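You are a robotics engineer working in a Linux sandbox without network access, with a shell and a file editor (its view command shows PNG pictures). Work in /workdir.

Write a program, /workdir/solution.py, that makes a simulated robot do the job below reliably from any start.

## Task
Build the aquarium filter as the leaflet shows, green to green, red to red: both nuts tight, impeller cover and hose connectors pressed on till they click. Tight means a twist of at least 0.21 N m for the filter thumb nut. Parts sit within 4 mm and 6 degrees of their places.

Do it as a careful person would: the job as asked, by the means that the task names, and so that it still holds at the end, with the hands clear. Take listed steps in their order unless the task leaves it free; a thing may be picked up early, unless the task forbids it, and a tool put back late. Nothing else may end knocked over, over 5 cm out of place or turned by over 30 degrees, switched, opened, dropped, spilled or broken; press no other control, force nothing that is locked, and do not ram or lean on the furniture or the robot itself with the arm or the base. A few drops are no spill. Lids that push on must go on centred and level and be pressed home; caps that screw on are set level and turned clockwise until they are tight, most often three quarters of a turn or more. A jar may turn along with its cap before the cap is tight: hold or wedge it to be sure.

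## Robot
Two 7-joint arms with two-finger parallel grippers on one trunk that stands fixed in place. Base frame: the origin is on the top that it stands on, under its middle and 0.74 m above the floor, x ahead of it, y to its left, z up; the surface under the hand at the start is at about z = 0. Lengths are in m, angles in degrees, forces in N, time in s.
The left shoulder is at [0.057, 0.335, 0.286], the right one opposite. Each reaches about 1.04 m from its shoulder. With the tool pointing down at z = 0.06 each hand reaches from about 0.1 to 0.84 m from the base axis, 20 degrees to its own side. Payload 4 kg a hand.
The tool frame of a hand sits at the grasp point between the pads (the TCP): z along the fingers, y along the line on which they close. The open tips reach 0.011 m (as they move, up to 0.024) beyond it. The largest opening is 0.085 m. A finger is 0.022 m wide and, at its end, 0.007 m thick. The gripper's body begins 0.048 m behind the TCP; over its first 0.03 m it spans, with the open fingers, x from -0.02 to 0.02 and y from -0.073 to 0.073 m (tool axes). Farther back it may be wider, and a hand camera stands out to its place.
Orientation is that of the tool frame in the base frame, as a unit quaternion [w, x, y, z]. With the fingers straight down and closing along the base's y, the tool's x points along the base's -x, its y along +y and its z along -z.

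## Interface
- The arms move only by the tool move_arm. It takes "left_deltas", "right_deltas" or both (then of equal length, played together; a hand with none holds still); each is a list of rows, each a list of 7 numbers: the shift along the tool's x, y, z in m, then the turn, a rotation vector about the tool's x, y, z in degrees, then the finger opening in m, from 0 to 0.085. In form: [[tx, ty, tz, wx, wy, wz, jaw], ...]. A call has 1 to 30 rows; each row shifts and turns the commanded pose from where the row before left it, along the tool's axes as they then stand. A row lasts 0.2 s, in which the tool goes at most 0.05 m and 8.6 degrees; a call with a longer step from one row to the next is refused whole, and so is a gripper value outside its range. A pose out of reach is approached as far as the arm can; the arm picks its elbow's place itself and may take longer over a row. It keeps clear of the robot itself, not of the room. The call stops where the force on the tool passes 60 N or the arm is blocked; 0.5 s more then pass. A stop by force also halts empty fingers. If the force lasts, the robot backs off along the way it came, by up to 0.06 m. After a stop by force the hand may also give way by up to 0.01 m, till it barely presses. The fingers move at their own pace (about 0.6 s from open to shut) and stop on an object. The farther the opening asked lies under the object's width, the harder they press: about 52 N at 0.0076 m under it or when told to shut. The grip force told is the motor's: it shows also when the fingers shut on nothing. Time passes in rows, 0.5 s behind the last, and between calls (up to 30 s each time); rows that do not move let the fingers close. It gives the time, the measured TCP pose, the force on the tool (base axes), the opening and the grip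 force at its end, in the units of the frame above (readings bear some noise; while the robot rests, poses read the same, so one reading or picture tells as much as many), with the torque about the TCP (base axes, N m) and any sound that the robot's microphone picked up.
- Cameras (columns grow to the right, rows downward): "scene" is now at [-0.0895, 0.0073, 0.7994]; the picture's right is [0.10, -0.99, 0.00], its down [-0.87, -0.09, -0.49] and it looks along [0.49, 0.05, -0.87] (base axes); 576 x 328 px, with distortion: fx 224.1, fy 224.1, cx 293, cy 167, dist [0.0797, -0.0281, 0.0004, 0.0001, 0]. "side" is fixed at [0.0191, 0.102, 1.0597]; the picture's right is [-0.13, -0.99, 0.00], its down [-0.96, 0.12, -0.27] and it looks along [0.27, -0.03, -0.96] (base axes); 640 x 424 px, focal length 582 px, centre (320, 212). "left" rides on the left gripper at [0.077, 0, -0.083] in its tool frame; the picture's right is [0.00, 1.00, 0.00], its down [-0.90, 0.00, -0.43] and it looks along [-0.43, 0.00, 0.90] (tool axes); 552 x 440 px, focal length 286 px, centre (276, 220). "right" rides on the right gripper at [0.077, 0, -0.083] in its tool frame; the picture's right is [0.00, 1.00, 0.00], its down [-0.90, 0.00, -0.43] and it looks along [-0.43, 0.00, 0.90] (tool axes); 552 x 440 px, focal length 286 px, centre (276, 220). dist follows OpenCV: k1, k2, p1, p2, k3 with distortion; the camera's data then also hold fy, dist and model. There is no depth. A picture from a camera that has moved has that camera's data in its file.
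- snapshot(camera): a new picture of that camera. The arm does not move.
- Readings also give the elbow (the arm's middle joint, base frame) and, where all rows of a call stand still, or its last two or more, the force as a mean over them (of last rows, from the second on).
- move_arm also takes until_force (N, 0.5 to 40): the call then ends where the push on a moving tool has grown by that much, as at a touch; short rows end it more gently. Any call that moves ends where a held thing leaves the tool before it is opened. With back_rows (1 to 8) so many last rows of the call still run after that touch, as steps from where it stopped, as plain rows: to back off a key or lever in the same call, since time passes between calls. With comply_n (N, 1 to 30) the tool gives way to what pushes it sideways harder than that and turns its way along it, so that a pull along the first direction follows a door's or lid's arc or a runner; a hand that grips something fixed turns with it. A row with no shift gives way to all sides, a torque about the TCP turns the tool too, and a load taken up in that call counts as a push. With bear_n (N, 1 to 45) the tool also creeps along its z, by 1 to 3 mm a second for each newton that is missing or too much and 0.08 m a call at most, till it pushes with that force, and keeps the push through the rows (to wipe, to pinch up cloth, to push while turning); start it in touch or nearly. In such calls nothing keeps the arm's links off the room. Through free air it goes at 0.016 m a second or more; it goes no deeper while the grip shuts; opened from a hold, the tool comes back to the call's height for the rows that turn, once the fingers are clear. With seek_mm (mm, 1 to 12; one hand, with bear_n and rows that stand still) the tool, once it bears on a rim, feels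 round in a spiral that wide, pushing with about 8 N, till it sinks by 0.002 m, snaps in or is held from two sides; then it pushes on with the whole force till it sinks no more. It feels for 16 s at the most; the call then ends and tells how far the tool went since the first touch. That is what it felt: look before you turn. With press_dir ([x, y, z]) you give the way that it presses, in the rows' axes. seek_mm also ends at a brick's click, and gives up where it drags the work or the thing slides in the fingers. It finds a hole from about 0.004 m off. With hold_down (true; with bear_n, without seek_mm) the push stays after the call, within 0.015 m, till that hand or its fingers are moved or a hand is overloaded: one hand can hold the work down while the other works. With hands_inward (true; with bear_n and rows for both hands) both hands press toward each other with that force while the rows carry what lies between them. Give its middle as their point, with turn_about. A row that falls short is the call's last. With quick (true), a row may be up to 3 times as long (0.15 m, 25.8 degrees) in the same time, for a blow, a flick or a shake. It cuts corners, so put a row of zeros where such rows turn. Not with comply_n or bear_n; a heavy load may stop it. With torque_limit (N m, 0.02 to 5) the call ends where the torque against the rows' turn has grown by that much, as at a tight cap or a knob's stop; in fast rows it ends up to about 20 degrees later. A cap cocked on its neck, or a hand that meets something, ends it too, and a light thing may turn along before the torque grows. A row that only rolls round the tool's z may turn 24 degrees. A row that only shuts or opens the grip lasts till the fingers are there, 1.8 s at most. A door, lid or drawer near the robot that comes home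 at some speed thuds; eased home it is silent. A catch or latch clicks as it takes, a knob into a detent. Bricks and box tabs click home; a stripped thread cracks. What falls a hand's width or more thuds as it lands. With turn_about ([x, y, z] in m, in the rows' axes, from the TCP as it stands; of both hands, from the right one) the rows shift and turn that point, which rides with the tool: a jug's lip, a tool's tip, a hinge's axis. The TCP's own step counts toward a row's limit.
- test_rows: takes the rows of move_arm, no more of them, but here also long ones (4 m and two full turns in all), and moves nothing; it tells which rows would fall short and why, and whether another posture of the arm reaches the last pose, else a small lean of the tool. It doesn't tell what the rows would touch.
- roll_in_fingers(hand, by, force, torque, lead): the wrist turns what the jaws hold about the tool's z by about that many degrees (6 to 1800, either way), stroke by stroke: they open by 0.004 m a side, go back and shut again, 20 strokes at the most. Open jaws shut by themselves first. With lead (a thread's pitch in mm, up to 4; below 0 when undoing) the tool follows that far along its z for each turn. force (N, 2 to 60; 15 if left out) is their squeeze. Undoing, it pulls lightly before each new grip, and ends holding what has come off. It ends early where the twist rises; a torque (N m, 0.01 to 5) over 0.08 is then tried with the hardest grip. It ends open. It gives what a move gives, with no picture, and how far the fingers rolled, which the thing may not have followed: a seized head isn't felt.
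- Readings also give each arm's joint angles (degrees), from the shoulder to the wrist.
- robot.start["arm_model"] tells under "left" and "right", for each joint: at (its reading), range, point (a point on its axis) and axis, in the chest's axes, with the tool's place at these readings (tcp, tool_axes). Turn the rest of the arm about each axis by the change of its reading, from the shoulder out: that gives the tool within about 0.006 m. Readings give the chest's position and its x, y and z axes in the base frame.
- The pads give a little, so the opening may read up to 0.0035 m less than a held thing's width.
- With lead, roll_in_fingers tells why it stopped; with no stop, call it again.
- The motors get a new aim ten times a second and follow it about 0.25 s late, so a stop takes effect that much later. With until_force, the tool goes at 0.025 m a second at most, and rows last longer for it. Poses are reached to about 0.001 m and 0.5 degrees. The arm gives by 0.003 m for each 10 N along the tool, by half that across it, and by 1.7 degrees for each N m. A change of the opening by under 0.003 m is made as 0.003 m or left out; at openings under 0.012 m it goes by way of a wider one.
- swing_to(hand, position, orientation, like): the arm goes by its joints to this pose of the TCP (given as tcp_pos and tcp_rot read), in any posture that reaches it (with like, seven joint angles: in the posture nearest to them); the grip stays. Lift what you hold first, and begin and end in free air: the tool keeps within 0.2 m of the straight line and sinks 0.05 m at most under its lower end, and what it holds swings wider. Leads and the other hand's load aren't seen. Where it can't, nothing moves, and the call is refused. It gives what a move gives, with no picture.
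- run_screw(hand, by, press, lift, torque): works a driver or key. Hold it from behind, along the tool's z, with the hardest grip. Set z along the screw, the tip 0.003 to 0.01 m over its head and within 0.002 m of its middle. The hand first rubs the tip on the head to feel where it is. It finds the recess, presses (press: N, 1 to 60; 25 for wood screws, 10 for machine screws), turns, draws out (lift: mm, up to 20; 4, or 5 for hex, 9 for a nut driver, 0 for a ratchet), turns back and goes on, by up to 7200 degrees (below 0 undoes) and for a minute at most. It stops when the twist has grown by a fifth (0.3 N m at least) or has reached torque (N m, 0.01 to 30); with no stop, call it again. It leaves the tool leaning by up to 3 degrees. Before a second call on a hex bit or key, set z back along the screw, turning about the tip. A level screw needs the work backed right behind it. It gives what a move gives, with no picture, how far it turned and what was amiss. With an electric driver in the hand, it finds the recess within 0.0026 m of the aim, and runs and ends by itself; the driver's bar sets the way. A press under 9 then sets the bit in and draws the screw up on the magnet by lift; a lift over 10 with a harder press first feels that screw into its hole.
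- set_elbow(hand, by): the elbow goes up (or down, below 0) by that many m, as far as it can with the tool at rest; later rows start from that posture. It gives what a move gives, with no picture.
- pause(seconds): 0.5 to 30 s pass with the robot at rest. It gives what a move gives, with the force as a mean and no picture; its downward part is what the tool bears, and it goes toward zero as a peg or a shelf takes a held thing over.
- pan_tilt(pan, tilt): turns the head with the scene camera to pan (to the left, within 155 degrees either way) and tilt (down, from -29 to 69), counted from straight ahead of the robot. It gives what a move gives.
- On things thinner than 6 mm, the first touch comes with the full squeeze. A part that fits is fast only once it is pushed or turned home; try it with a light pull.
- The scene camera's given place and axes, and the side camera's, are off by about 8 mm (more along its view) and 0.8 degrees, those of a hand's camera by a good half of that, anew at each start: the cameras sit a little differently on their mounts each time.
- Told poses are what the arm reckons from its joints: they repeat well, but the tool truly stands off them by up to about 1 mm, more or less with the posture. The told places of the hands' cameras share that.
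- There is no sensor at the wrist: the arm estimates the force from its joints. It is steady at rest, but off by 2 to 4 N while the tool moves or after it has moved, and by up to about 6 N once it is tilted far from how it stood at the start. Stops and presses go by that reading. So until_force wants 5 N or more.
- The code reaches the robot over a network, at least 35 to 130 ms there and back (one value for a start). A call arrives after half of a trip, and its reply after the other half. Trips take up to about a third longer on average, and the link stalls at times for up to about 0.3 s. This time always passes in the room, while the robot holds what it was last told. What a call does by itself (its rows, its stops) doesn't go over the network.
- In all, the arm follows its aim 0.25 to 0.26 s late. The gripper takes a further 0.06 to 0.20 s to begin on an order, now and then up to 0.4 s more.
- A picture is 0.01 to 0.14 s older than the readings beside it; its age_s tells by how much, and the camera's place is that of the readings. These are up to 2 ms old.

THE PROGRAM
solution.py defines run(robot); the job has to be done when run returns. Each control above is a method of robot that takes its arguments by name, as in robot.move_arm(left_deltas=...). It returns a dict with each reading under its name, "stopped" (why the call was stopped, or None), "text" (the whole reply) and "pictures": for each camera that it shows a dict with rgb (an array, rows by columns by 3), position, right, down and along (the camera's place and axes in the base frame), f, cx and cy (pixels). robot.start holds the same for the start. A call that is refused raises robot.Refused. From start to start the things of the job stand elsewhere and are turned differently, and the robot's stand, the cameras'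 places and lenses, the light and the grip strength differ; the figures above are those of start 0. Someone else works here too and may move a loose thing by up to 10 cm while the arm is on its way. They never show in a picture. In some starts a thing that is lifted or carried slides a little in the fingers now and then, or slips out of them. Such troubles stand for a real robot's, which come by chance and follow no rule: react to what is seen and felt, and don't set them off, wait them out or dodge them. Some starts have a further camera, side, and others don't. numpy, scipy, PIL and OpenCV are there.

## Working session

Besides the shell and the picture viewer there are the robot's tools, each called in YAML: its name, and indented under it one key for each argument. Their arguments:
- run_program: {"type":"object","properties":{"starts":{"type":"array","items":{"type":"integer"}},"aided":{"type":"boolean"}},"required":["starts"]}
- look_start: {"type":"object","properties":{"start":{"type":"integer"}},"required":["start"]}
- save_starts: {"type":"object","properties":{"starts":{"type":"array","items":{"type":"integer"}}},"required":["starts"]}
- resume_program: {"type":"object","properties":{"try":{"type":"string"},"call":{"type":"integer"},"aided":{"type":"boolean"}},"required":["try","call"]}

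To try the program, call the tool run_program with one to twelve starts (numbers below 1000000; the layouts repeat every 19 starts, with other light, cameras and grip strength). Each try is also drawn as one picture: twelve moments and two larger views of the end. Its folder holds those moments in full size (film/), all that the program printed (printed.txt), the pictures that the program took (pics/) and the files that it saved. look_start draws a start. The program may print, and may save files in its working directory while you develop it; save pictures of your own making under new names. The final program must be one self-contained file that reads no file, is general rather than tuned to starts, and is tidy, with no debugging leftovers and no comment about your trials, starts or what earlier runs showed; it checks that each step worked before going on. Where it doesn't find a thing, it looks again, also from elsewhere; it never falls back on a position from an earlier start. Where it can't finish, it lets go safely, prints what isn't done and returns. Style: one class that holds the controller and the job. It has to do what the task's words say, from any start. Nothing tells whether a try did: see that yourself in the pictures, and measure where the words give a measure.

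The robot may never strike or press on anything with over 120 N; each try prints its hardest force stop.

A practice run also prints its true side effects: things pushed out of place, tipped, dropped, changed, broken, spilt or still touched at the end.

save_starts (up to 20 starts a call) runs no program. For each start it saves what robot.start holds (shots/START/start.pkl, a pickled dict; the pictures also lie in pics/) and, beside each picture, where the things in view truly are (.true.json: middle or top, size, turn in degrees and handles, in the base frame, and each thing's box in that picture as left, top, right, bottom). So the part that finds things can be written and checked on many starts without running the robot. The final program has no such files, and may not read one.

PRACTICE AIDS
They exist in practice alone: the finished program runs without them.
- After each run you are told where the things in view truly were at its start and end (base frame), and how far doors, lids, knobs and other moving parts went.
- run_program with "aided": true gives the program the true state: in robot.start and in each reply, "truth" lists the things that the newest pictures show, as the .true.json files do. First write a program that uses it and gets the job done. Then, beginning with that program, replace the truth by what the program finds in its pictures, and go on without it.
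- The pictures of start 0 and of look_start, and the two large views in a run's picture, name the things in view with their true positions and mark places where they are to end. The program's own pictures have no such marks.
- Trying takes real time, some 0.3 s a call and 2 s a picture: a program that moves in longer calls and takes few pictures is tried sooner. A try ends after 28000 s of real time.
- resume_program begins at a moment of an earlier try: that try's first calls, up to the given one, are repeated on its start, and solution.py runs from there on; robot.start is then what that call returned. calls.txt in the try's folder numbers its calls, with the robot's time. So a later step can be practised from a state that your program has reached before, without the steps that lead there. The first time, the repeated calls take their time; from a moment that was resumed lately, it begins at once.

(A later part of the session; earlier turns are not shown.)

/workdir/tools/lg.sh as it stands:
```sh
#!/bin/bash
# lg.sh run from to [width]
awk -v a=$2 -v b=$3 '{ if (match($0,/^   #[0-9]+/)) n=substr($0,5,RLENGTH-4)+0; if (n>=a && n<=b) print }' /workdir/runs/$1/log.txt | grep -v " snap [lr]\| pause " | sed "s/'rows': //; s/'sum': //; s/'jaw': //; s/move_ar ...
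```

View /workdir/start0/pics/000_scene.png

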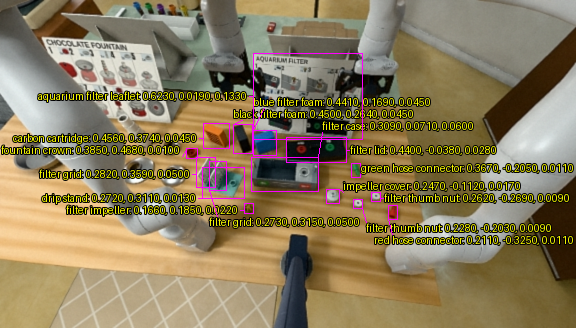

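```bash
cd /workdir && ls runs | tail -30 && ls runs/012_start60 && tools/lg.sh 012_start60 60 175 170 | head -150
```

```text
008_start0
009_start0
010_start19
010_start20
010_start21
010_start22
010_start23
010_start24
010_start25
010_start26
010_start27
010_start28
011_start38
011_start41
011_start48
011_start52
012_start29
012_start30
012_start31
012_start32
012_start33
012_start34
012_start35
012_start36
012_start37
012_start45
012_start46
012_start60
013_start32
014_start33
calls.txt
film
film.png
log.txt
pics
printed.txt
solution.py
state.pkl
views000.pkl
views080.pkl
 #60 t168 l {2, [-0.0, 0.0, 70.0], 44.0} -> [485.0, 313.6, 130.0] F [-1.1, -0.3, 0.4] gap 44.5 0N 
track impeller score 0.69 fill 0.98 n 179 (0.49 0.05 -0.25 | 0.00 -0.00 3.63) [485.2 313.7 -0.2 yaw -151.2 tilt 0.0] ERR 0.2 0.7 -0.7 tilt 0/0
 #63 t170 l {2, [-0.5, 0.0, 45.2, -0.0, -0.0, -3.6], 44.0} -> [485.3, 314.1, 84.2] F [-0.9, 1.2, 0.0] gap 44.5 0N 
track impeller score 0.65 fill 0.97 n 231 (0.10 -0.05 -0.39 | 0.00 -0.01 0.17) [485.0 313.7 -0.6 yaw -151.0 tilt 0.0] ERR 0.0 0.7 -1.1 tilt 0/0
 #66 t172 l {1, [-0.1, -0.0, 3.4, -0.0, -0.0, -0.2], 44.0} -> [485.1, 314.3, 81.4] F [-0.3, -0.2, 0.1] gap 44.5 0N 
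 #67 t174 l {'until_force': 8, 6, [0.0, -0.0, 22.0], 44.0} -> [485.1, 313.5, 58.9] F [0.0, -0.6, -0.8] gap 44.5 0N 
 #68 t175 l {1, [0.0, 0.0, 0.0], 23.5} -> [484.9, 313.6, 58.7] F [-0.3, -0.3, -0.6] gap 25.7 17N 
 #69 t176 l {3, [-0.0, 0.0, -30.0], 23.5} -> [485.2, 313.8, 89.6] F [0.3, -0.6, -1.0] gap 25.7 16N 
load impeller score 0.59 fill 0.91 n 206 tries 1 change (-0.78 -0.11 -0.30 | -0.24 -0.11 -0.11) ERR -0.4 -0.4 -1.3 tilt 0/1
 #72 t179 l {4, [-0.0, 0.0, -110.6], 23.5} -> [485.2, 314.0, 200.8] F [0.4, 0.8, 0.2] gap 25.7 16N 
 #73 t182 swing_to l {[0.285, 0.031, 0.2]} -> [284.6, 30.1, 199.6] F [0.8, 1.1, -0.4] gap 25.7 16N 
 #74 t183 l {2, [-0.0, 0.1, 36.8], 23.5} -> [284.9, 30.9, 162.7] F [-0.4, -0.5, -1.1] gap 25.7 16N 
load impeller score 0.59 fill 0.82 n 206 tries 1 change (0.11 0.02 -0.22 | 0.06 0.22 0.07) ERR -0.8 0.5 -0.9 tilt 0/0
track case score 0.59 fill 0.99 n 520 (-0.63 -0.64 -1.06 | 0.01 -0.07 -0.02) [219.9 62.3 -1.1 yaw -26.4 tilt 0.1] ERR -1.1 1.4 -1.1 tilt 0/0
 #77 t185 l {1, [-1.0, 0.8, 27.2, -0.1, -0.2, -0.0], 23.5} -> [284.1, 30.3, 136.1] F [0.0, 0.4, 0.7] gap 25.7 16N 
load impeller score 0.58 fill 0.81 n 206 tries 1 change (-0.50 0.03 0.54 | -0.07 0.44 -0.18) ERR -0.6 0.5 -1.5 tilt 0/0
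track case score 0.54 fill 0.99 n 435 (0.31 -0.14 0.12 | 0.01 0.00 -0.04) [220.2 62.1 -0.9 yaw -26.4 tilt 0.0] ERR -0.9 1.1 -0.9 tilt 0/0
 #80 t187 l {1, [0.8, 0.2, 3.3, 0.1, -0.4, 0.2], 23.5} -> [284.1, 30.1, 132.3] F [-0.6, 0.5, -0.1] gap 25.7 16N 
 at (0.20 0.13 40.61 | 0.07 0.34 0.07)
 #81 t190 l {'until_force': 6, 12, [0.1, 0.1, 11.6], 23.5} -> [284.5, 30.1, 120.6] F [0.1, 0.2, 0.7] gap 25.7 16N 
 at (-0.17 0.07 28.91 | 0.18 0.36 0.07)
 #82 t192 l {'until_force': 9, 8, [0.2, 0.1, 23.9], 23.5} -> [284.2, 30.1, 97.0] F [0.4, -0.5, 0.1] gap 25.7 16N 
 at (0.12 0.21 5.31 | 0.18 0.36 0.07)
 #83 t194 l {'until_force': 6, 5, [0.0, 0.0, 3.3], 23.5} -> [284.2, 29.9, 92.9] F [-0.2, 0.8, 1.3] gap 25.7 16N 
 at (0.03 0.39 1.21 | 0.18 0.36 0.07)
 TRUTH #84 filter impeller now [0.284, 0.03, 0.054] 33.0 0 was [0.485, 0.313, 0.022]
 #84 t195 l {1, [0.0, 0.0, 0.0], 33.0} -> [284.2, 29.8, 92.8] F [-0.2, 0.1, 1.0] gap 32.8 0N 
 #85 t196 l {3, [-0.3, -0.1, -30.0], 33.0} -> [284.1, 29.7, 123.3] F [1.0, 0.6, -0.3] gap 32.8 0N 
 #86 t198 l {1, [-0.3, -0.1, -30.0], 85.0} -> [283.9, 30.3, 153.0] F [-0.5, 0.6, 1.1] gap 85.0 0N 
track case score 0.57 fill 0.99 n 1064 (-0.26 0.09 -0.05 | -0.00 -0.06 -0.01) [220.0 62.3 -1.0 yaw -26.5 tilt 0.1] ERR -1.1 1.3 -1.0 tilt 0/0
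confirm impeller score 0.77 fill 0.89 n 90 (-0.61 0.04 1.93 | 0.34 -0.44 -0.05) off [ 0.6 -0. 1.9] tilt 0.6 ERR 0.2 0.4 1.1 tilt 0/0
===== cover #88
pick cover left lean 0 fits True cost 1.2 cpu 32
 #89 t200 l {2, [-0.4, -0.2, -46.1], 34.0} -> [283.7, 30.3, 199.4] F [0.9, 0.4, -0.9] gap 34.3 0N 
 #90 t202 swing_to l {[0.19, -0.098, 0.2]} -> [189.5, -98.6, 200.0] F [1.5, 0.6, 0.6] gap 34.3 0N 
 #91 t204 l {3, [0.0, -0.0, 84.0], 34.0} -> [190.7, -99.0, 117.0] F [0.1, -0.4, -0.2] gap 34.3 0N 
track cover score 0.74 fill 0.99 n 157 (-0.24 0.51 0.07 | 0.00 -0.00 0.00) [189.9 -98.5 0.1 yaw 120.0 tilt 0.0] ERR -0.1 0.5 -0.4 tilt 0/0
 #94 t206 l {2, [0.2, 0.5, 44.9, -0.0, -0.0, -0.0], 34.0} -> [189.9, -99.4, 71.1] F [1.1, 0.7, 0.1] gap 34.3 0N 
track cover score 0.67 fill 0.99 n 175 (-0.03 -0.04 -0.26 | 0.00 -0.00 0.00) [189.9 -98.5 -0.2 yaw 120.0 tilt 0.0] ERR -0.1 0.5 -0.7 tilt 0/0
 #97 t208 l {1, [0.0, -0.0, 3.3, -0.0, -0.0, -0.0], 34.0} -> [189.5, -99.2, 68.4] F [-0.9, -0.6, 1.0] gap 34.3 0N 
 #98 t210 l {'until_force': 8, 6, [0.0, -0.0, 22.0], 34.0} -> [189.6, -99.6, 45.4] F [0.9, 0.7, -0.1] gap 34.3 0N 
 #99 t212 l {1, [0.0, 0.0, 0.0], 10.0} -> [189.2, -98.4, 45.9] F [1.1, 0.4, 1.0] gap 15.6 26N 
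 #100 t214 l {3, [-0.0, 0.0, -30.0], 10.0} -> [189.5, -98.6, 75.5] F [-0.5, 0.1, -0.2] gap 15.6 26N 
load cover score 0.62 fill 0.99 n 136 tries 1 change (-1.06 -0.03 0.43 | -0.03 0.16 0.00) ERR 0.3 0.1 -0.5 tilt 0/0
 #103 t216 l {4, [-0.0, 0.0, -124.2], 10.0} -> [189.8, -98.1, 200.7] F [0.2, 0.3, 0.1] gap 15.6 26N 
 #104 t218 swing_to l {[0.284, 0.03, 0.2]} -> [284.4, 30.4, 199.9] F [-0.8, 1.0, 0.3] gap 15.6 26N 
 #105 t219 l {2, [-0.0, 0.1, 44.0], 10.0} -> [283.9, 30.0, 156.2] F [0.6, -0.8, 0.5] gap 15.6 25N 
load cover score 0.56 fill 0.99 n 137 tries 1 change (0.41 0.08 -0.79 | 0.32 0.09 -0.00) ERR 0.5 -0.2 0.1 tilt 0/0
track case score 0.65 fill 0.95 n 735 (0.25 0.28 0.23 | 0.00 0.07 -0.15) [220.3 62.4 -0.7 yaw -26.6 tilt 0.0] ERR -0.7 1.4 -0.7 tilt 0/0
 #108 t221 l {1, [-0.0, -0.3, 26.6, -0.3, -0.1, 0.1], 10.0} -> [283.8, 30.7, 129.5] F [-0.4, 0.4, 0.9] gap 15.6 25N 
load cover score 0.51 fill 0.99 n 135 tries 2 change (0.27 -0.04 -0.38 | 0.21 -0.04 -0.06) ERR 0.3 0.4 0.7 tilt 0/0
track case score 0.61 fill 0.98 n 736 (0.10 -0.13 0.15 | -0.02 0.04 0.03) [220.3 62.3 -0.6 yaw -26.6 tilt 0.0] ERR -0.7 1.3 -0.6 tilt 0/0
 #111 t224 l {1, [-0.1, -0.0, 4.3, -0.3, 0.0, 0.0], 10.0} -> [284.2, 29.7, 125.3] F [1.4, -0.8, 1.3] gap 15.6 26N 
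 at (-0.64 0.09 20.19 | -0.10 0.16 0.07)
 #112 t227 l {'until_force': 6, 13, [0.0, -0.1, 12.2], 10.0} -> [283.6, 30.0, 114.0] F [-1.3, 0.5, 0.0] gap 15.6 26N 
 at (-0.05 0.42 8.89 | -0.10 0.16 0.07)
 #113 t229 l {'until_force': 6, 9, [0.0, -0.1, 8.9], 10.0} -> [283.8, 29.7, 107.3] F [0.1, -0.1, 1.8] gap 15.6 25N STOP row 9 (left hand): force 
 #114 t231 l {'bear_n': 14, 'press_dir': [0.0035017880553801796, -0.008946138982960613, 0.9999538509739896], 5, [0.0, 0.0, 0.0], 10.0} -> [284.0, 29.7, 105.8] F [-2.0, 0.
 #115 t232 l {1, [0.0, 0.0, -3.7], 10.0} -> [284.0, 29.7, 105.9] F [-0.4, -1.1, 5.7] gap 15.6 25N 
 TRUTH #116 impeller cover now [0.284, 0.03, 0.077] 47.0 0 was [0.19, -0.099, 0.017]
 #116 t233 l {1, [0.0, 0.0, 0.0], 23.0} -> [284.0, 29.7, 105.8] F [0.0, -0.6, 0.7] gap 23.8 0N 
 #117 t234 l {3, [0.0, 0.2, -30.0], 23.0} -> [283.9, 29.9, 133.8] F [0.4, 0.6, 0.1] gap 23.8 0N 
 #118 t236 l {1, [0.0, 0.2, -30.0], 85.0} -> [284.0, 29.8, 163.8] F [-0.3, -0.2, 0.9] gap 85.0 0N 
track case score 0.59 fill 0.99 n 897 (-0.16 -0.14 -0.27 | 0.02 -0.00 -0.04) [220.1 62.2 -0.9 yaw -26.6 tilt 0.0] ERR -0.9 1.2 -0.9 tilt 0/0
confirm cover score 0.64 fill 0.99 n 166 (-0.40 0.11 1.23 | 0.18 -0.09 -0.00) off [ 0.3 -0.3 1.2] tilt 0.2 ERR -0.2 0.0 0.4 tilt 0/0
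===== grid #120
pick grid right lean 15 fits True cost 3.6 cpu 34
 #121 t238 l {1, [0.0, 0.2, -34.1], 85.0} -> [283.5, 30.2, 198.6] F [-0.4, 0.6, -0.2] gap 85.0 0N 
 #122 t244 swing_to l {[0.25, 0.7, 0.42]} -> [249.7, 700.3, 419.6] F [0.0, -0.5, -0.3] gap 85.0 0N 
 #123 t251 swing_to r {[0.221, 0.335, 0.32]} -> [220.9, 335.4, 320.7] F [-1.3, 0.1, -1.5] gap 85.0 0N 
 #124 t252 r {5, [-39.4, -0.2, 154.5], 85.0} -> [221.6, 335.7, 161.0] F [-0.5, 0.3, -2.6] gap 85.0 0N 
track grid score 0.74 fill 0.92 n 81 (2.80 0.35 -0.06 | -0.13 -0.96 0.24) [221.8 332.7 5.0 yaw -83.8 tilt 1.7] ERR 0.7 0.0 -0.0 tilt 2/2
 #127 t255 r {2, [-12.3, 0.5, 43.4, 0.2, -1.0, -0.2], 85.0} -> [222.5, 334.1, 115.2] F [-1.3, -1.4, -0.4] gap 85.0 0N 
track grid score 0.79 fill 0.92 n 98 (0.25 -0.02 0.27 | 0.14 -0.23 0.01) [221.9 332.5 5.3 yaw -83.8 tilt 1.9] ERR 0.6 -0.1 0.2 tilt 2/2
 #130 t257 r {1, [-0.5, -0.2, 2.7, -0.1, -0.2, -0.1], 85.0} -> [221.3, 333.9, 112.9] F [-0.8, -0.1, 0.5] gap 85.0 0N 
 #131 t258 r {'until_force': 8, 6, [-5.0, -0.0, 21.4], 85.0} -> [221.9, 333.6, 90.0] F [-0.5, 0.2, 0.7] gap 85.0 0N 
 #132 t259 r {1, [0.0, 0.0, 0.0], 77.0} -> [221.8, 334.2, 92.0] F [0.0, -0.1, 1.2] gap 80.0 16N 
 #133 t260 r {3, [6.8, 0.1, -29.2], 77.0} -> [221.7, 334.0, 120.4] F [-0.4, -0.7, -1.3] gap 80.0 21N 
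load grid score 0.84 fill 0.93 n 120 tries 1 change (-0.84 0.00 0.68 | 0.01 -0.26 0.13) ERR -0.1 0.6 1.0 tilt 2/2
 #136 t263 r {4, [27.0, 0.2, -116.1], 77.0} -> [222.2, 333.8, 239.3] F [-1.5, -0.7, -1.8] gap 80.0 22N 
 #137 t268 swing_to r {[0.222, 0.061, 0.24]} -> [221.8, 61.4, 239.9] F [0.3, 0.8, 0.4] gap 80.0 21N 
 #138 t269 r {2, [-13.0, -0.1, 47.7], 77.0} -> [222.3, 60.8, 189.8] F [-0.1, -0.8, 0.5] gap 80.0 21N 
load grid score 0.91 fill 0.96 n 120 tries 1 change (-0.08 0.01 -0.01 | 0.00 -0.05 -0.05) ERR 1.0 0.5 0.1 tilt 0/0
track case score 0.71 fill 0.99 n 620 (1.29 0.15 1.13 | 0.00 -0.03 0.13) [221.4 61.8 0.3 yaw -26.5 tilt 0.0] ERR 0.3 0.8 0.3 tilt 0/0
 #141 t271 r {1, [-7.6, 0.1, 23.7, 0.0, 0.0, -0.1], 77.0} -> [222.8, 60.0, 165.0] F [0.5, 0.6, -1.1] gap 80.0 21N 
load grid score 0.92 fill 0.97 n 120 tries 1 change (0.01 -0.00 0.01 | 0.00 0.01 0.01) ERR 0.0 -0.2 0.1 tilt 0/0
track case score 0.70 fill 0.99 n 644 (-0.28 -0.03 0.13 | 0.01 -0.03 0.02) [221.1 61.9 0.4 yaw -26.5 tilt 0.1] ERR 0.0 0.9 0.4 tilt 0/0
 #144 t273 r {1, [-0.7, -0.0, 3.8, -0.0, -0.0, -0.0], 77.0} -> [222.2, 61.1, 161.7] F [0.1, -0.2, -0.1] gap 80.0 21N 
 at (-0.70 -0.11 68.87 | 0.01 0.11 0.01)
 #145 t276 r {'until_force': 6, 12, [-3.1, -0.0, 11.5], 77.0} -> [222.6, 61.2, 155.2] F [0.5, 0.6, 0.6] gap 80.0 21N STOP row 10 (right hand): force 
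 at (-0.40 0.15 62.37 | 0.01 0.11 0.01)
 #146 t296 r {'bear_n': 8, 'press_dir': [-0.2630284073998361, -0.000907722651716418, 0.9647876620999543], 'seek_mm': 2.5, 5, [0.0, 0.0, 0.0], 77.0} -> [223.5, 61.6, 92.0]
 #147 t297 r {1, [0.4, -0.0, -1.6], 77.0} -> [223.4, 61.2, 92.0] F [-2.1, 3.4, 3.8] gap 80.0 21N 
 at (-0.05 0.20 -0.83 | -0.19 0.31 -0.22)
 #148 t298 r {'until_force': 9, 2, [1.6, -0.0, -5.6], 77.0} -> [223.1, 60.3, 96.5] F [-1.7, 1.7, -1.5] gap 80.0 21N 
 at (0.40 -0.44 3.67 | 0.01 0.11 0.01)
 #149 t300 r {'until_force': 6, 8, [-1.5, -0.0, 5.5], 77.0} -> [223.1, 60.6, 92.2] F [-1.7, 0.8, 2.8] gap 80.0 22N 
 at (0.26 -0.20 -0.63 | -0.01 0.11 -0.11)
 TRUTH #150 filter grid now [0.221, 0.061, 0.051] -26.0 1 was [0.226, 0.289, 0.05]
 #150 t301 r {1, [0.0, 0.0, 0.0], 85.0} -> [223.6, 60.0, 90.5] F [-1.3, 0.1, -0.6] gap 85.0 0N 
 #151 t303 r {3, [7.9, 0.0, -28.9], 85.0} -> [223.2, 60.0, 121.2] F [0.9, -1.5, -0.7] gap 85.0 0N 
 #152 t304 r {1, [7.9, 0.0, -28.9], 85.0} -> [223.3, 60.2, 151.1] F [-0.8, 0.5, 1.0] gap 85.0 0N 
track case score 0.67 fill 0.99 n 767 (0.12 0.15 0.13 | 0.00 -0.03 -0.04) [221.3 61.9 0.5 yaw -26.5 tilt 0.1] ERR 0.2 -0.0 0.5 tilt 0/0
confirm grid score 0.88 fill 0.99 n 67 (0.03 0.12 0.13 | 0.06 -0.96 -0.07) off [0. 0.1 0.1] tilt 1.0 ERR 0.8 0.7 0.6 tilt 1/1
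===== grid #154
pick grid right lean 15 fits True cost 2.3 cpu 35
 #155 t306 r {2, [13.0, 0.1, -47.4], 85.0} -> [223.8, 59.7, 199.8] F [-0.4, 0.5, -0.1] gap 85.0 0N 
 #156 t311 swing_to r {[0.227, 0.29, 0.2]} -> [227.1, 290.0, 200.0] F [-0.3, -0.8, 0.0] gap 85.0 0N 
 #157 t312 r {2, [-9.5, -0.3, 38.3], 85.0} -> [227.0, 289.7, 161.0] F [-0.7, -0.3, 0.7] gap 85.0 0N 
track grid score 0.74 fill 0.82 n 84 (2.45 -0.90 0.24 | -0.45 1.28 0.33) [226.7 287.0 5.3 yaw -83.9 tilt 0.1] ERR 0.7 -0.1 0.3 tilt 0/0
 #160 t314 r {2, [-15.2, -0.5, 42.3, 0.5, 1.3, -0.2], 85.0} -> [226.8, 285.1, 115.9] F [-1.0, -0.5, -1.6] gap 85.0 0N 
track grid score 0.74 fill 0.81 n 98 (-0.02 0.08 0.01 | 0.06 0.04 -0.16) [226.8 287.1 5.3 yaw -84.0 tilt 0.2] ERR 0.8 -0.1 0.3 tilt 0/0
 #163 t316 r {1, [-0.8, -0.0, 2.9, -0.1, 0.0, 0.1], 85.0} -> [226.9, 285.1, 113.1] F [-0.4, -1.2, -0.3] gap 85.0 0N 
 #164 t318 r {'until_force': 8, 6, [-5.8, -0.0, 21.2], 85.0} -> [227.0, 285.3, 90.7] F [0.7, 0.9, 0.0] gap 85.0 0N 
 #165 t319 r {1, [0.0, 0.0, 0.0], 77.0} -> [226.7, 285.0, 90.6] F [0.3, 1.2, -0.8] gap 80.0 17N 
 #166 t320 r {3, [7.9, 0.0, -29.0], 77.0} -> [227.0, 285.0, 121.4] F [0.0, -0.7, -1.5] gap 80.0 17N 
load grid score 0.85 fill 0.95 n 119 tries 1 change (0.42 -0.06 -0.19 | 0.22 0.01 0.07) ERR 0.9 0.2 0.6 tilt 0/0
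 #169 t323 r {3, [20.7, 0.1, -76.4], 77.0} -> [226.4, 285.1, 200.3] F [-0.2, -0.4, -0.7] gap 80.0 17N 
 #170 t327 swing_to r {[0.176, 0.085, 0.2]} -> [176.1, 84.1, 200.2] F [-0.4, 0.1, -1.7] gap 80.0 17N 
 #171 t328 r {1, [-2.2, -0.1, 9.0], 77.0} -> [175.9, 84.5, 190.2] F [-0.1, 0.1, 1.2] gap 80.0 17N 
load grid score 0.94 fill 0.97 n 121 tries 1 change (-0.96 0.04 3.51 | -0.08 -0.23 -0.03) ERR 1.0 0.4 0.7 tilt 0/0
track case score 0.75 fill 0.99 n 533 (0.31 0.19 -0.05 | -0.01 -0.01 -0.01) [221.6 62.0 0.5 yaw -26.5 tilt 0.1] ERR 0.5 -0.0 0.5 tilt 0/0
 #174 t330 r {1, [-6.1, 0.1, 21.6, 0.1, 0.2, 0.0], 77.0} -> [176.1, 84.7, 167.9] F [0.4, 0.8, -0.9] gap 80.0 17N 
```

```bash
cd /workdir && tools/lg.sh 012_start60 296 400 260 | grep -v "^ at" | head -90; for s in 29 30 31 32 33 34 35 36 37 45 46 60; do echo $s $(tail -1 runs/012_start$s/log.txt | cut -c1-420); done
```

```text
load lid score 0.65 fill 0.97 n 419 tries 1 change (-0.05 -0.05 0.01 | -0.03 0.05 -0.03) ERR 0.8 0.3 0.7 tilt 0/0
track case score 0.83 fill 0.96 n 291 (-0.11 -0.35 -0.23 | 0.01 -0.00 -0.12) [221.2 61.9 -0.5 yaw -26.5 tilt 0.2] ERR 0.0 -0.0 -0.5 tilt 0/0
 #298 t500 r {1, [-0.5, -0.0, 26.2, 0.0, -0.0, 0.1], 36.0} -> [220.3, 61.6, 189.0] F [-0.2, 0.4, -1.5] gap 44.1 44N 
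load lid score 0.65 fill 0.97 n 422 tries 1 change (-0.02 -0.00 -0.01 | -0.01 0.05 -0.03) ERR 0.5 -0.1 0.3 tilt 0/1
track case score 0.80 fill 0.97 n 292 (0.03 -0.08 -0.05 | -0.02 0.00 0.09) [221.2 61.8 -0.6 yaw -26.4 tilt 0.2] ERR 0.0 -0.1 -0.6 tilt 0/0
 #301 t502 r {1, [-0.0, 0.0, 4.1, 0.0, -0.1, -0.1], 36.0} -> [220.1, 61.8, 184.5] F [-0.2, 0.6, -2.1] gap 44.1 43N 
 #302 t505 r {'until_force': 6, 12, [-0.1, -0.0, 11.6], 36.0} -> [220.5, 62.0, 173.0] F [-0.6, 0.6, -3.3] gap 44.1 43N 
 #303 t508 r {'until_force': 9, 13, [-0.2, -0.0, 38.1], 36.0} -> [220.5, 62.0, 134.9] F [-0.4, 1.4, -3.0] gap 44.1 43N 
 #304 t510 r {'until_force': 6, 9, [-0.0, -0.0, 7.0], 36.0} -> [220.7, 62.2, 131.8] F [-0.6, 0.6, -1.2] gap 44.1 43N STOP row 9 (right hand): force 
 TRUTH #305 filter lid now [0.221, 0.062, 0.098] -26.0 0 was [0.453, -0.074, 0.028]
 #305 t511 r {1, [0.0, 0.0, 0.0], 51.1} -> [220.8, 62.4, 131.9] F [-0.1, -0.2, -1.2] gap 51.1 0N 
 #306 t512 r {3, [0.2, 0.0, -30.0], 51.1} -> [220.3, 62.4, 161.5] F [0.0, 1.1, -2.1] gap 51.1 0N 
 #307 t514 r {1, [0.2, 0.0, -30.0], 85.0} -> [220.8, 62.0, 191.7] F [-0.2, -0.1, -1.1] gap 85.0 0N 
track case score 0.86 fill 0.75 n 151 (-0.01 0.14 0.12 | -0.02 0.01 -0.05) [221.3 61.9 -0.5 yaw -26.5 tilt 0.2] ERR 0.1 0.0 -0.5 tilt 0/0
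confirm lid score 0.76 fill 0.97 n 534 (-0.45 0.42 0.81 | -0.12 0.26 0.25) off [-0.5 0.4 0.8] tilt 0.3 ERR -0.2 0.6 0.1 tilt 0/0
===== nut #309
pick nut right lean 0 fits True cost 1.9 cpu 42
 #310 t517 r {1, [0.0, 0.0, -8.2], 45.0} -> [220.4, 62.6, 199.2] F [-0.7, 0.5, -1.9] gap 45.2 0N 
 #311 t519 swing_to r {[0.319, -0.091, 0.2]} -> [319.3, -91.7, 199.6] F [-0.2, 1.4, -2.0] gap 45.2 0N 
 #312 t520 r {3, [0.0, -0.0, 102.0], 45.0} -> [318.4, -91.7, 97.6] F [-1.2, 1.1, -1.2] gap 45.2 0N 
track nut score 0.70 fill 0.99 n 85 (0.43 -0.32 0.76 | -0.00 -0.00 0.00) [318.4 -91.4 0.8 yaw -120.0 tilt 0.0] ERR 0.4 0.6 0.3 tilt 0/0
 #315 t522 r {2, [-0.4, -0.3, 44.2, 0.0, -0.0, -0.0], 45.0} -> [317.5, -92.0, 53.6] F [-0.1, -1.0, -1.6] gap 45.2 0N 
track nut score 0.61 fill 0.99 n 108 (-0.80 0.32 0.64 | -0.00 -0.00 0.00) [319.1 -90.8 1.4 yaw -120.0 tilt 0.0] ERR 1.1 1.2 0.9 tilt 0/0
 #318 t524 r {1, [0.8, 0.3, 2.4, 0.0, -0.0, -0.0], 45.0} -> [319.2, -90.4, 51.6] F [-0.8, 0.6, -1.6] gap 45.2 0N 
 #319 t526 r {'until_force': 8, 6, [0.0, 0.0, 22.0], 45.0} -> [319.3, -90.5, 28.9] F [-0.4, -0.5, -1.0] gap 45.2 0N 
 #320 t527 r {1, [0.0, 0.0, 0.0], 23.0} -> [319.3, -90.6, 28.8] F [-0.7, -0.6, -1.1] gap 27.7 21N 
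 #321 t528 r {3, [-0.0, -0.0, -30.0], 23.0} -> [319.2, -90.7, 59.5] F [-1.5, -0.2, -0.5] gap 27.7 21N 
load nut score 0.51 fill 0.99 n 100 tries 2 change (-0.04 0.14 -0.92 | 0.05 -0.99 0.02) ERR 1.1 1.0 1.6 tilt 1/0
 #324 t532 r {5, [-0.0, -0.0, -140.6], 23.0} -> [318.7, -91.0, 200.1] F [-0.1, 1.1, -0.9] gap 27.7 21N 
 #325 t533 swing_to r {[0.319, 0.013, 0.2]} -> [318.7, 13.9, 200.1] F [-0.6, 0.0, -2.3] gap 27.7 21N 
 #326 t534 r {1, [-0.3, -0.3, 18.0], 23.0} -> [318.9, 13.4, 181.8] F [0.6, 1.7, -0.8] gap 27.7 21N 
load nut score 0.56 fill 0.99 n 108 tries 2 change (0.11 0.07 0.05 | 0.08 -0.10 0.03) ERR 1.2 1.4 1.0 tilt 0/1
track case score 0.73 fill 0.97 n 458 (-0.19 -0.02 0.31 | 0.02 0.06 0.05) [221.1 62.0 -0.2 yaw -26.4 tilt 0.2] ERR -0.1 0.0 -0.2 tilt 0/0
 #329 t536 r {1, [-0.5, -0.1, 25.8, -0.0, 0.1, -0.1], 23.0} -> [318.9, 13.1, 155.9] F [-0.4, 0.6, -2.0] gap 27.7 21N 
load nut score 0.58 fill 0.99 n 108 tries 1 change (0.11 -0.06 -0.86 | 0.02 1.88 0.00) ERR 1.6 2.0 2.6 tilt 2/2
track case score 0.74 fill 0.94 n 377 (0.22 0.01 0.28 | 0.00 0.03 -0.07) [221.3 61.9 0.1 yaw -26.5 tilt 0.1] ERR 0.2 -0.1 0.1 tilt 0/0
 #332 t538 r {1, [-0.3, 0.4, 0.6, 0.0, -1.9, 0.1], 23.0} -> [319.3, 12.4, 155.5] F [-0.8, 0.6, -1.8] gap 27.7 21N 
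load nut score 0.57 fill 0.99 n 103 tries 2 change (0.13 0.01 0.24 | 0.01 -1.04 0.00) ERR 0.5 1.4 2.6 tilt 1/1
track case score 0.72 fill 0.93 n 377 (-0.24 -0.34 -0.01 | -0.01 0.02 0.07) [220.9 61.7 0.1 yaw -26.4 tilt 0.1] ERR -0.2 -0.3 0.1 tilt 0/0
 #335 t541 r {1, [-0.3, -0.2, 3.8, 0.0, 1.0, -0.1], 23.0} -> [319.0, 11.8, 151.7] F [-1.3, 1.1, -1.0] gap 27.7 21N 
 #336 t544 r {'until_force': 6, 12, [-0.1, -0.1, 11.9], 23.0} -> [319.2, 12.5, 140.9] F [0.9, 1.9, 0.0] gap 27.7 21N STOP row 12 (right hand): force 
 #337 t545 r {1, [0.0, 0.0, 0.0], 35.0} -> [319.1, 12.4, 140.8] F [0.3, 0.9, -0.7] gap 34.7 0N 
 #338 t546 r {1, [0.3, 0.2, -1.4, 0.2, -0.2, 0.0], 35.0} -> [319.3, 13.0, 142.1] F [-2.0, 2.1, -1.9] gap 34.7 0N 
 #339 t611 roll_in_fingers r {'by': 1800, 'force': 15, 'torque': 0.3, 'lead': 2} -> [319.0, 11.9, 140.0] F [-1.2, -0.2, -0.4] gap 41.0 0N fingers rolled: 950.0 | strokes: 6 {'fingers rolled': 950.0, 'strokes': 6}
 #340 t671 roll_in_fingers r {'by': 1800, 'force': 15, 'torque': 0.3, 'lead': 2} -> [317.1, 12.5, 138.8] F [0.5, 1.3, -1.9] gap 41.0 0N fingers rolled: 720.0 | strokes: 5 {'fingers rolled': 720.0, 'strokes': 5}
 #341 t723 roll_in_fingers r {'by': 1800, 'force': 15, 'torque': 0.3, 'lead': 2} -> [319.3, 11.9, 138.9] F [-1.6, 0.5, -2.6] gap 40.6 0N STOP fingers rolled: 476.0 | strokes: 5 | stopped: the twist at the wrist rose to the torque asked for {'fingers rolled': 4
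 TRUTH #342 filter thumb nut now [0.319, 0.012, 0.114] -15.0 0 was [0.318, -0.092, 0.009]
 #342 t724 r {1, [0.0, 0.0, 0.0], 47.6} -> [319.3, 11.9, 138.9] F [-1.8, 0.6, -2.5] gap 47.6 0N 
 #343 t726 r {3, [0.1, 0.2, -30.0], 47.6} -> [319.3, 11.6, 169.1] F [-1.0, 1.5, -1.8] gap 47.6 0N 
 #344 t726 r {1, [0.1, 0.2, -30.0], 85.0} -> [319.4, 12.2, 199.4] F [0.9, 0.9, -0.1] gap 85.0 0N 
track case score 0.70 fill 0.97 n 506 (-0.10 0.06 0.19 | 0.01 0.13 -0.30) [220.9 61.8 0.3 yaw -26.7 tilt 0.1] ERR -0.1 0.8 0.3 tilt 0/0
confirm nut score 0.78 fill 0.99 n 89 (0.65 1.44 3.24 | -0.21 -0.11 -0.00) off [ 1.4 -0.7 3.2] tilt 0.2 ERR 1.2 -1.0 4.0 tilt 0/0 BAD
SETBACK #346 the nut is not home
 #348 t732 r {'until_force': 15, 13, [0.2, 0.2, -50.0], 85.0} -> [319.3, 12.4, 248.7] F [-2.2, 1.8, -2.2] gap 85.0 0N 
 #349 t733 r {1, [0.0, 0.0, 0.0], 85.0} -> [319.4, 12.4, 248.4] F [-2.3, 1.9, -2.2] gap 85.0 0N 
pick nut left lean 0 fits True cost 2.6 cpu 45
 #350 t741 swing_to r {[0.25, -0.7, 0.42]} -> [249.9, -699.8, 419.8] F [1.2, -0.8, -1.5] gap 85.0 0N 
 #351 t746 swing_to l {[0.32, 0.011, 0.2]} -> [319.7, 10.4, 199.8] F [-0.5, -0.7, -0.2] gap 85.0 0N 
 #352 t748 l {1, [-0.0, 0.0, -7.4], 45.0} -> [320.3, 10.7, 207.9] F [-0.9, 0.3, -0.1] gap 45.2 0N 
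track nut score 0.75 fill 0.99 n 80 (-0.89 1.20 0.49 | 0.23 -0.30 0.00) [319.0 10.0 110.0 yaw 93.3 tilt 0.6] ERR 0.1 -2.0 4.5 tilt 1/0 BAD
 #355 t750 l {2, [1.1, 0.9, 44.5, -0.2, -0.3, -0.0], 45.0} -> [318.6, 10.2, 162.6] F [-0.3, -0.3, 0.5] gap 45.2 0N 
track nut score 0.72 fill 0.99 n 101 (-0.69 0.17 -0.21 | -0.25 0.66 -0.00) [318.8 9.3 109.8 yaw 93.3 tilt 0.4] ERR -0.1 -2.6 4.3 tilt 0/0 BAD
 #358 t752 l {1, [0.4, 0.3, 3.2, 0.2, 0.7, 0.0], 45.0} -> [318.9, 10.1, 159.6] F [1.0, -0.6, 1.5] gap 45.2 0N 
 #359 t754 l {'until_force': 8, 6, [-0.1, -0.1, 22.0], 45.0} -> [319.2, 9.5, 137.5] F [0.2, -0.7, 0.0] gap 45.2 0N 
 #360 t755 l {1, [0.0, 0.0, 0.0], 23.0} -> [319.0, 9.5, 137.3] F [0.2, -0.3, 0.4] gap 26.9 17N 
 TRUTH #361 filter case now [0.226, 0.059, 0.074] -26.0 7 was [0.221, 0.061, 0.06]
 TRUTH #361 filter impeller now [0.289, 0.028, 0.076] 34.0 7 was [0.284, 0.03, 0.054]
 TRUTH #361 filter grid now [0.227, 0.058, 0.065] -26.0 8 was [0.174, 0.085, 0.051]
 TRUTH #361 filter grid now [0.18, 0.082, 0.059] -26.0 8 was [0.227, 0.058, 0.065]
 TRUTH #361 black filter foam now [0.156, 0.094, 0.055] -26.0 7 was [0.15, 0.098, 0.051]
 TRUTH #361 blue filter foam now [0.205, 0.07, 0.062] -26.0 7 was [0.199, 0.074, 0.051]
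 TRUTH #361 carbon cartridge now [0.248, 0.049, 0.068] -26.0 7 was [0.242, 0.052, 0.051]
 TRUTH #361 filter lid now [0.221, 0.061, 0.112] -26.0 7 was [0.221, 0.062, 0.098]
 TRUTH #361 impeller cover now [0.286, 0.029, 0.099] 47.0 7 was [0.284, 0.03, 0.077]
 #361 t756 l {3, [0.2, 0.1, -30.0], 23.0} -> [317.1, 11.2, 165.8] F [-2.9, 0.8, -12.0] gap 27.3 18N 
load nut score 0.48 fill 0.99 n 89 tries 2 change (-2.22 0.11 4.06 | 0.25 2.06 -0.00) ERR -0.5 -0.7 0.8 tilt 2/7
 TRUTH #364 filter case now [0.24, 0.051, 0.092] -26.0 17 was [0.226, 0.059, 0.074]
 TRUTH #364 filter impeller now [0.302, 0.021, 0.106] 35.0 17 was [0.289, 0.028, 0.076]
 TRUTH #364 filter grid now [0.243, 0.049, 0.084] -26.0 18 was [0.18, 0.082, 0.059]
 TRUTH #364 filter grid now [0.197, 0.072, 0.068] -26.0 18 was [0.243, 0.049, 0.084]
 TRUTH #364 black filter foam now [0.175, 0.084, 0.06] -26.0 17 was [0.156, 0.094, 0.055]
 TRUTH #364 blue filter foam now [0.222, 0.061, 0.076] -26.0 17 was [0.205, 0.07, 0.062]
 TRUTH #364 carbon cartridge now [0.263, 0.04, 0.09] -26.0 17 was [0.248, 0.049, 0.068]
 TRUTH #364 filter lid now [0.23, 0.056, 0.128] -26.0 17 was [0.221, 0.061, 0.112]
 TRUTH #364 impeller cover now [0.296, 0.023, 0.129] 48.0 17 was [0.286, 0.029, 0.099]
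 #364 t759 l {1, [-0.1, 0.3, -34.2], 23.0} -> [318.9, 9.6, 203.3] F [0.0, -0.4, -9.2] gap 27.3 20N 
 TRUTH #365 filter case now [0.247, 0.044, 0.06] -28.0 0 was [0.24, 0.051, 0.092]
 TRUTH #365 filter impeller now [0.309, 0.012, 0.054] 35.0 0 was [0.302, 0.021, 0.106]
 TRUTH #365 filter grid now [0.248, 0.043, 0.051] -28.0 0 was [0.197, 0.072, 0.068]
 TRUTH #365 filter grid now [0.201, 0.068, 0.051] -28.0 0 was [0.248, 0.043, 0.051]
29 END ['cover #118: the hand fell short', 'cover #153: the cover does not click', 'cover #171: the hand fell short', 'carbon cartridge #298: the carbon cartridge sticks', 'nut #445: the nut is not home', 'nut #462: stopped in row 1 (left hand): the held thing left ', 'nut #464: no hand can take the nut', 'nut #466: no hand can take the nut', 'nut #468: no hand can take the nut', 'nut #470: no hand can take the nut', 'n
30 END ['impeller #58: no hand can take the impeller', 'impeller #60: no hand can take the impeller', 'impeller #62: no hand can take the impeller', 'impeller #64: no hand can take the impeller', 'impeller #66: no hand can take the impeller', 'impeller #68: no hand can take the impeller', 'impeller #70: no hand can take the impeller']
31 END ['carbon cartridge #209: the carbon cartridge sticks', 'carbon cartridge #222: the carbon cartridge sticks', 'nut #372: the nut is not home', 'nut #390: stopped in row 1 (left hand): the held thing left ', 'nut #410: the case is not where it was', 'nut #435: the nut catches on the rim', 'nut #448: the nut catches on the rim', 'nut #461: the nut catches on the rim', 'nut #474: the nut catches on the rim']
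32 END ['cover #155: the right hand finds no way', 'lid #348: the lid is out of the fingers', 'nut #464: the nut is not home', 'nut #483: stopped (left hand): the held thing left the tool;', 'nut #497: no hand can take the nut', 'nut #499: no hand can take the nut', 'nut #501: no hand can take the nut', 'nut #503: no hand can take the nut', 'nut #505: no hand can take the nut']
33 END ['cover #120: the cover is not where it was', 'carbon cartridge #242: stopped in row 3 (left hand): the held thing left ', 'black foam #358: the right hand finds no way', 'black foam #383: the right hand finds no way', 'black foam #408: the right hand finds no way', 'black foam #433: the right hand finds no way', 'black foam #458: the right hand finds no way', 'black foam #483: the right hand finds no way', 'blac
34 END ['impeller #66: the impeller is not where it was', 'grid #221: the grid is not home', 'grid #270: the right hand finds no way', 'grid #272: the right hand finds no way', 'grid #274: the right hand finds no way', 'grid #275: the right hand finds no way', 'grid #276: the right hand finds no way', 'grid #277: the right hand finds no way', 'grid #278: the right hand finds no way']
35 END ['grid #152: the grid is not home', 'grid #188: the right hand finds no way', 'lid #335: the lid is askew in the fingers', 'lid #337: there is no place to set the lid down', 'lid #339: there is no place to set the lid down', 'lid #341: there is no place to set the lid down', 'lid #343: there is no place to set the lid down', 'lid #345: there is no place to set the lid down', 'lid #347: there is no place to set th
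36 END ['carbon cartridge #210: the carbon cartridge sticks', 'nut #383: the nut is not home', 'nut #401: stopped in row 2 (right hand): the held thing left', 'nut #405: the left hand finds no way', 'nut #407: the left hand finds no way', 'nut #409: the left hand finds no way', 'nut #411: the left hand finds no way', 'nut #413: the left hand finds no way']
37 END ['cover #118: the hand fell short', 'cover #151: the cover does not click', 'grid #204: the grid is not home', 'grid #237: the grid is not home', 'nut #432: the left hand finds no way', 'nut #434: the left hand finds no way', 'nut #436: the left hand finds no way', 'nut #471: the nut is not home', 'nut #489: stopped (right hand): the held thing left the tool', 'nut #525: the nut is not in its place', 'nut #539: n
45 END ['impeller #70: stopped in row 3 (right hand): the held thing left', 'cover #147: the hand fell short', 'cover #179: the cover catches on the rim', 'cover #197: the hand fell short', 'cover #232: the hand fell short', 'cover #269: the cover does not click', 'cover #290: the cover does not click', 'cover #297: the case is not where it was']
46 END []
60 END ['nut #346: the nut is not home', 'nut #365: stopped (left hand): the held thing left the tool;', 'nut #385: the case is not where it was', 'nut #420: the nut is not home', 'nut #438: stopped in row 1 (right hand): the held thing left', 'nut #507: the nut is not to be found', 'nut #577: the nut is not to be found']
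```

```bash
cd /workdir && cat tools/plan1.py tools/dbg1.py tools/lib.py tools/truth.py; cat dev/model.py | cut -c1-200
```

```text
# offline: survey from a recorded dataset, then plan every step
from lib import *
_src=open('/workdir/dev/base.py').read(); exec(_src[_src.index('def fmt('):_src.index('class Spy')])
import time
def stocked(s):
    d=pickle.load(open(glob.glob(f'/workdir/runs/010_start{s}/survey.pkl')[-1],'rb')); b=FilterBuilder(Record(start=d['start'])); V=[]
    for e in d['views']:
        v=Record(**e); v.image=cv2.imdecode(v.image,1).astype(np.float32)
        v.body=np.concatenate([b.frame_balls()]+[beads(forward(b.chains[h],v.joints[h])[1][1:6],0.05) for h in HANDS]); V.append(v)
    b.tour=lambda hand,goals:[v for v in V if v.hand==hand]; b.survey(); return b
def cached(s,fresh=False):
    f=f'/tmp/stock{s}.pkl'
    if fresh or not os.path.exists(f):
        b=stocked(s); pickle.dump((b.robot.start,[(p.frame,p.lost) for p in b.parts],b.clutter,b.spots),open(f,'wb'))
    st,P,c,sp=pickle.load(open(f,'rb')); b=FilterBuilder(Record(start=st)); b.clutter,b.spots=c,sp
    for p,(f,l) in zip(b.parts,P): p.frame,p.lost=f,l
    return b
def plan(b,s):
    out=['cramp %.1f'%b.cramp(b.filter.frame)]
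    for name,x,z in LEAFLET:
        t=time.process_time(); part=[p for p in b.parts if p.name==name][0]; seat=pose(x*MM,0,z*MM); txt=name[:5]
        if part.lost: out.append(txt+' LOST'); continue
        for _ in range(3):
            way=b.direct_way(part,part.frame,seat)
            if way: txt+=' %s%d %.1f+%.1f'%(way.hand[0],way.grip.lean,way.cost,b.seating(way,seat)[0]); b.hand=way.hand; break
            ways=b.picks(part,part.frame,part.sort.grips)
            if not ways: txt+=' ***NOPICK'; break
            try: way,f=b.stopover(ways,seat)
            except RuntimeError: txt+=' ***NOSPOT'; break
            txt+=' (%s%d %.1f t%.0f)'%(way.hand[0],way.grip.lean,way.cost,angle(f[:3,2],Z)); part.frame=f
        b.parts=[p for p in b.parts if p is not part]; b.filter.sort=with_part(b.filter.sort,part.sort,seat); dt=time.process_time()-t
        out.append(txt+(' %.0fs'%dt if dt>3 else ''))
    print(s,'|'.join(out),flush=True)
if __name__=='__main__':
    for s in map(int,sys.argv[1:]): plan(cached(s,'FRESH' in os.environ),s)
from plan1 import *
def why(s,name,idx=0,remove=True):
    b=cached(s)
    p=[p for p in b.parts if p.name==name][idx]
    if remove:
      for n,x,z in LEAFLET:
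        if n==name: break
        q=[q for q in b.parts if q.name==n][0]; b.parts=[r for r in b.parts if r is not q]; b.filter.sort=with_part(b.filter.sort,q.sort,pose(x*MM,0,z*MM))
    print(s,name,fmt(p.frame))
    for grip in sorted(p.sort.grips,key=lambda g:g.lean):
        tools=[p.frame@t@grip.frame for t in p.sort.twins]
        for k,t in enumerate(tools):
            if not points_down(t): continue
            t2=raised(t,max(0,MM-lowest(gripper(grip.width),t))); whole=gripper(min(OPEN,grip.width+.018),True)
            if lowest(whole,t2)<0: continue
            fr=[raised(t2,h) for h in (0,.02,.05,.1,.17)]
            parts={q.name:clearance(whole,fr,np.pad(carry(q.frame,q.sort.skin),((0,0),(0,1)))).min() for q in b.standing(p)}
            parts['clutter']=clearance(whole,fr,b.clutter).min(); parts['frame']=clearance(whole,fr,b.frame_balls()).min()-BODY_MARGIN
            print('  ',grip.lean,grip.fits,k,fmt(t2),[round(b.stances(h,[t2],0.16)[1].min(),1) for h in HANDS],{n:round(c/MM) for n,c in parts.items() if c<.01})
if __name__=='__main__':
  for a in sys.argv[1:]:
    s,name=a.split(':'); why(int(s),name)
import glob,os,sys,pickle,json
sys.path.insert(0,'/workdir/tools')
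from montage import montage
SRC=''.join(open(f).read() for f in sorted(glob.glob('/workdir/src/[a-y]_*.py')))
if open('/workdir/tools/core.py').read()!=SRC: open('/workdir/tools/core.%d'%os.getpid(),'w').write(SRC); os.rename('/workdir/tools/core.%d'%os.getpid(),'/workdir/tools/core.py')
from core import *
import core
def draw(view,items,scale=2,crop=None,gain=1.3,hiders=True):
    im=np.clip(view.image[...,::-1],0,255)/255.; im=(255*im**(1/gain)).astype(np.uint8)
    pts=[]
    for form,frame in items:
        p=probe(form,frame,view,view.hiders if hiders else [],2)
        if p is not None: pts.append((p.pixels,(p.weight*(np.abs(p.offset)<0.8)).max(1)))
    x0,y0,x1,y1=0,0,im.shape[1],im.shape[0]
    if crop and pts:
        a=np.concatenate([p for p,_ in pts]); c=(a.min(0)+a.max(0))/2; h=max(a.max(0)-a.min(0))/2+12
        x0,y0=c-h; scale=crop/(2*h); size=(crop,crop)
    else: size=(int(x1*scale),int(y1*scale))
    im=cv2.warpAffine(im,np.array([[scale,0,-x0*scale],[0,scale,-y0*scale]]),size,flags=cv2.INTER_CUBIC)
    for p,w in pts:
        for q,k in zip(p,w): cv2.circle(im,tuple(np.rint((q-[x0,y0])*scale*16).astype(int)),16,(0,255,0) if k>0.4 else (255,0,255),-1,cv2.LINE_AA,4)
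    return im
import json,glob
def truth(s):
    T={}
    for f in sorted(glob.glob(f'/workdir/shots/{s}/pics/*.true.json')):
        for t in json.load(open(f))['things']:
            T[(t['name'],tuple(t['centre']))]=t
    return sorted(T.values(),key=lambda t:t['name'])
if __name__=='__main__':
    import collections
    by=collections.defaultdict(list)
    for s in range(19):
        for t in truth(s): by[t['name']].append((s,t))
    for n,l in by.items():
        print(n,l[0][1]['size'],[k for k in l[0][1] if k not in('name','centre','size','yaw','tilt','foot_top_z','box')])
        print('  ','; '.join(f"{s}:({t['centre'][0]:.3f},{t['centre'][1]:.3f},{t['centre'][2]:.3f}) {t['yaw']:.0f}/{t['tilt']}" for s,t in l))
        print('   sizes',set(tuple(t['size']) for s,t in l))
ARM_MODEL = {'left': {'at': [43.18, 36.5, -4.49, 43.54, 2.68, 100.03, 133.74], 'range': [[-175.0, 175.0], [-126.0, 126.0], [-175.0, 175.0], [2.0, 145.0], [-175.0, 175.0], [-117.0, 117.0], [-175.0, 175
```

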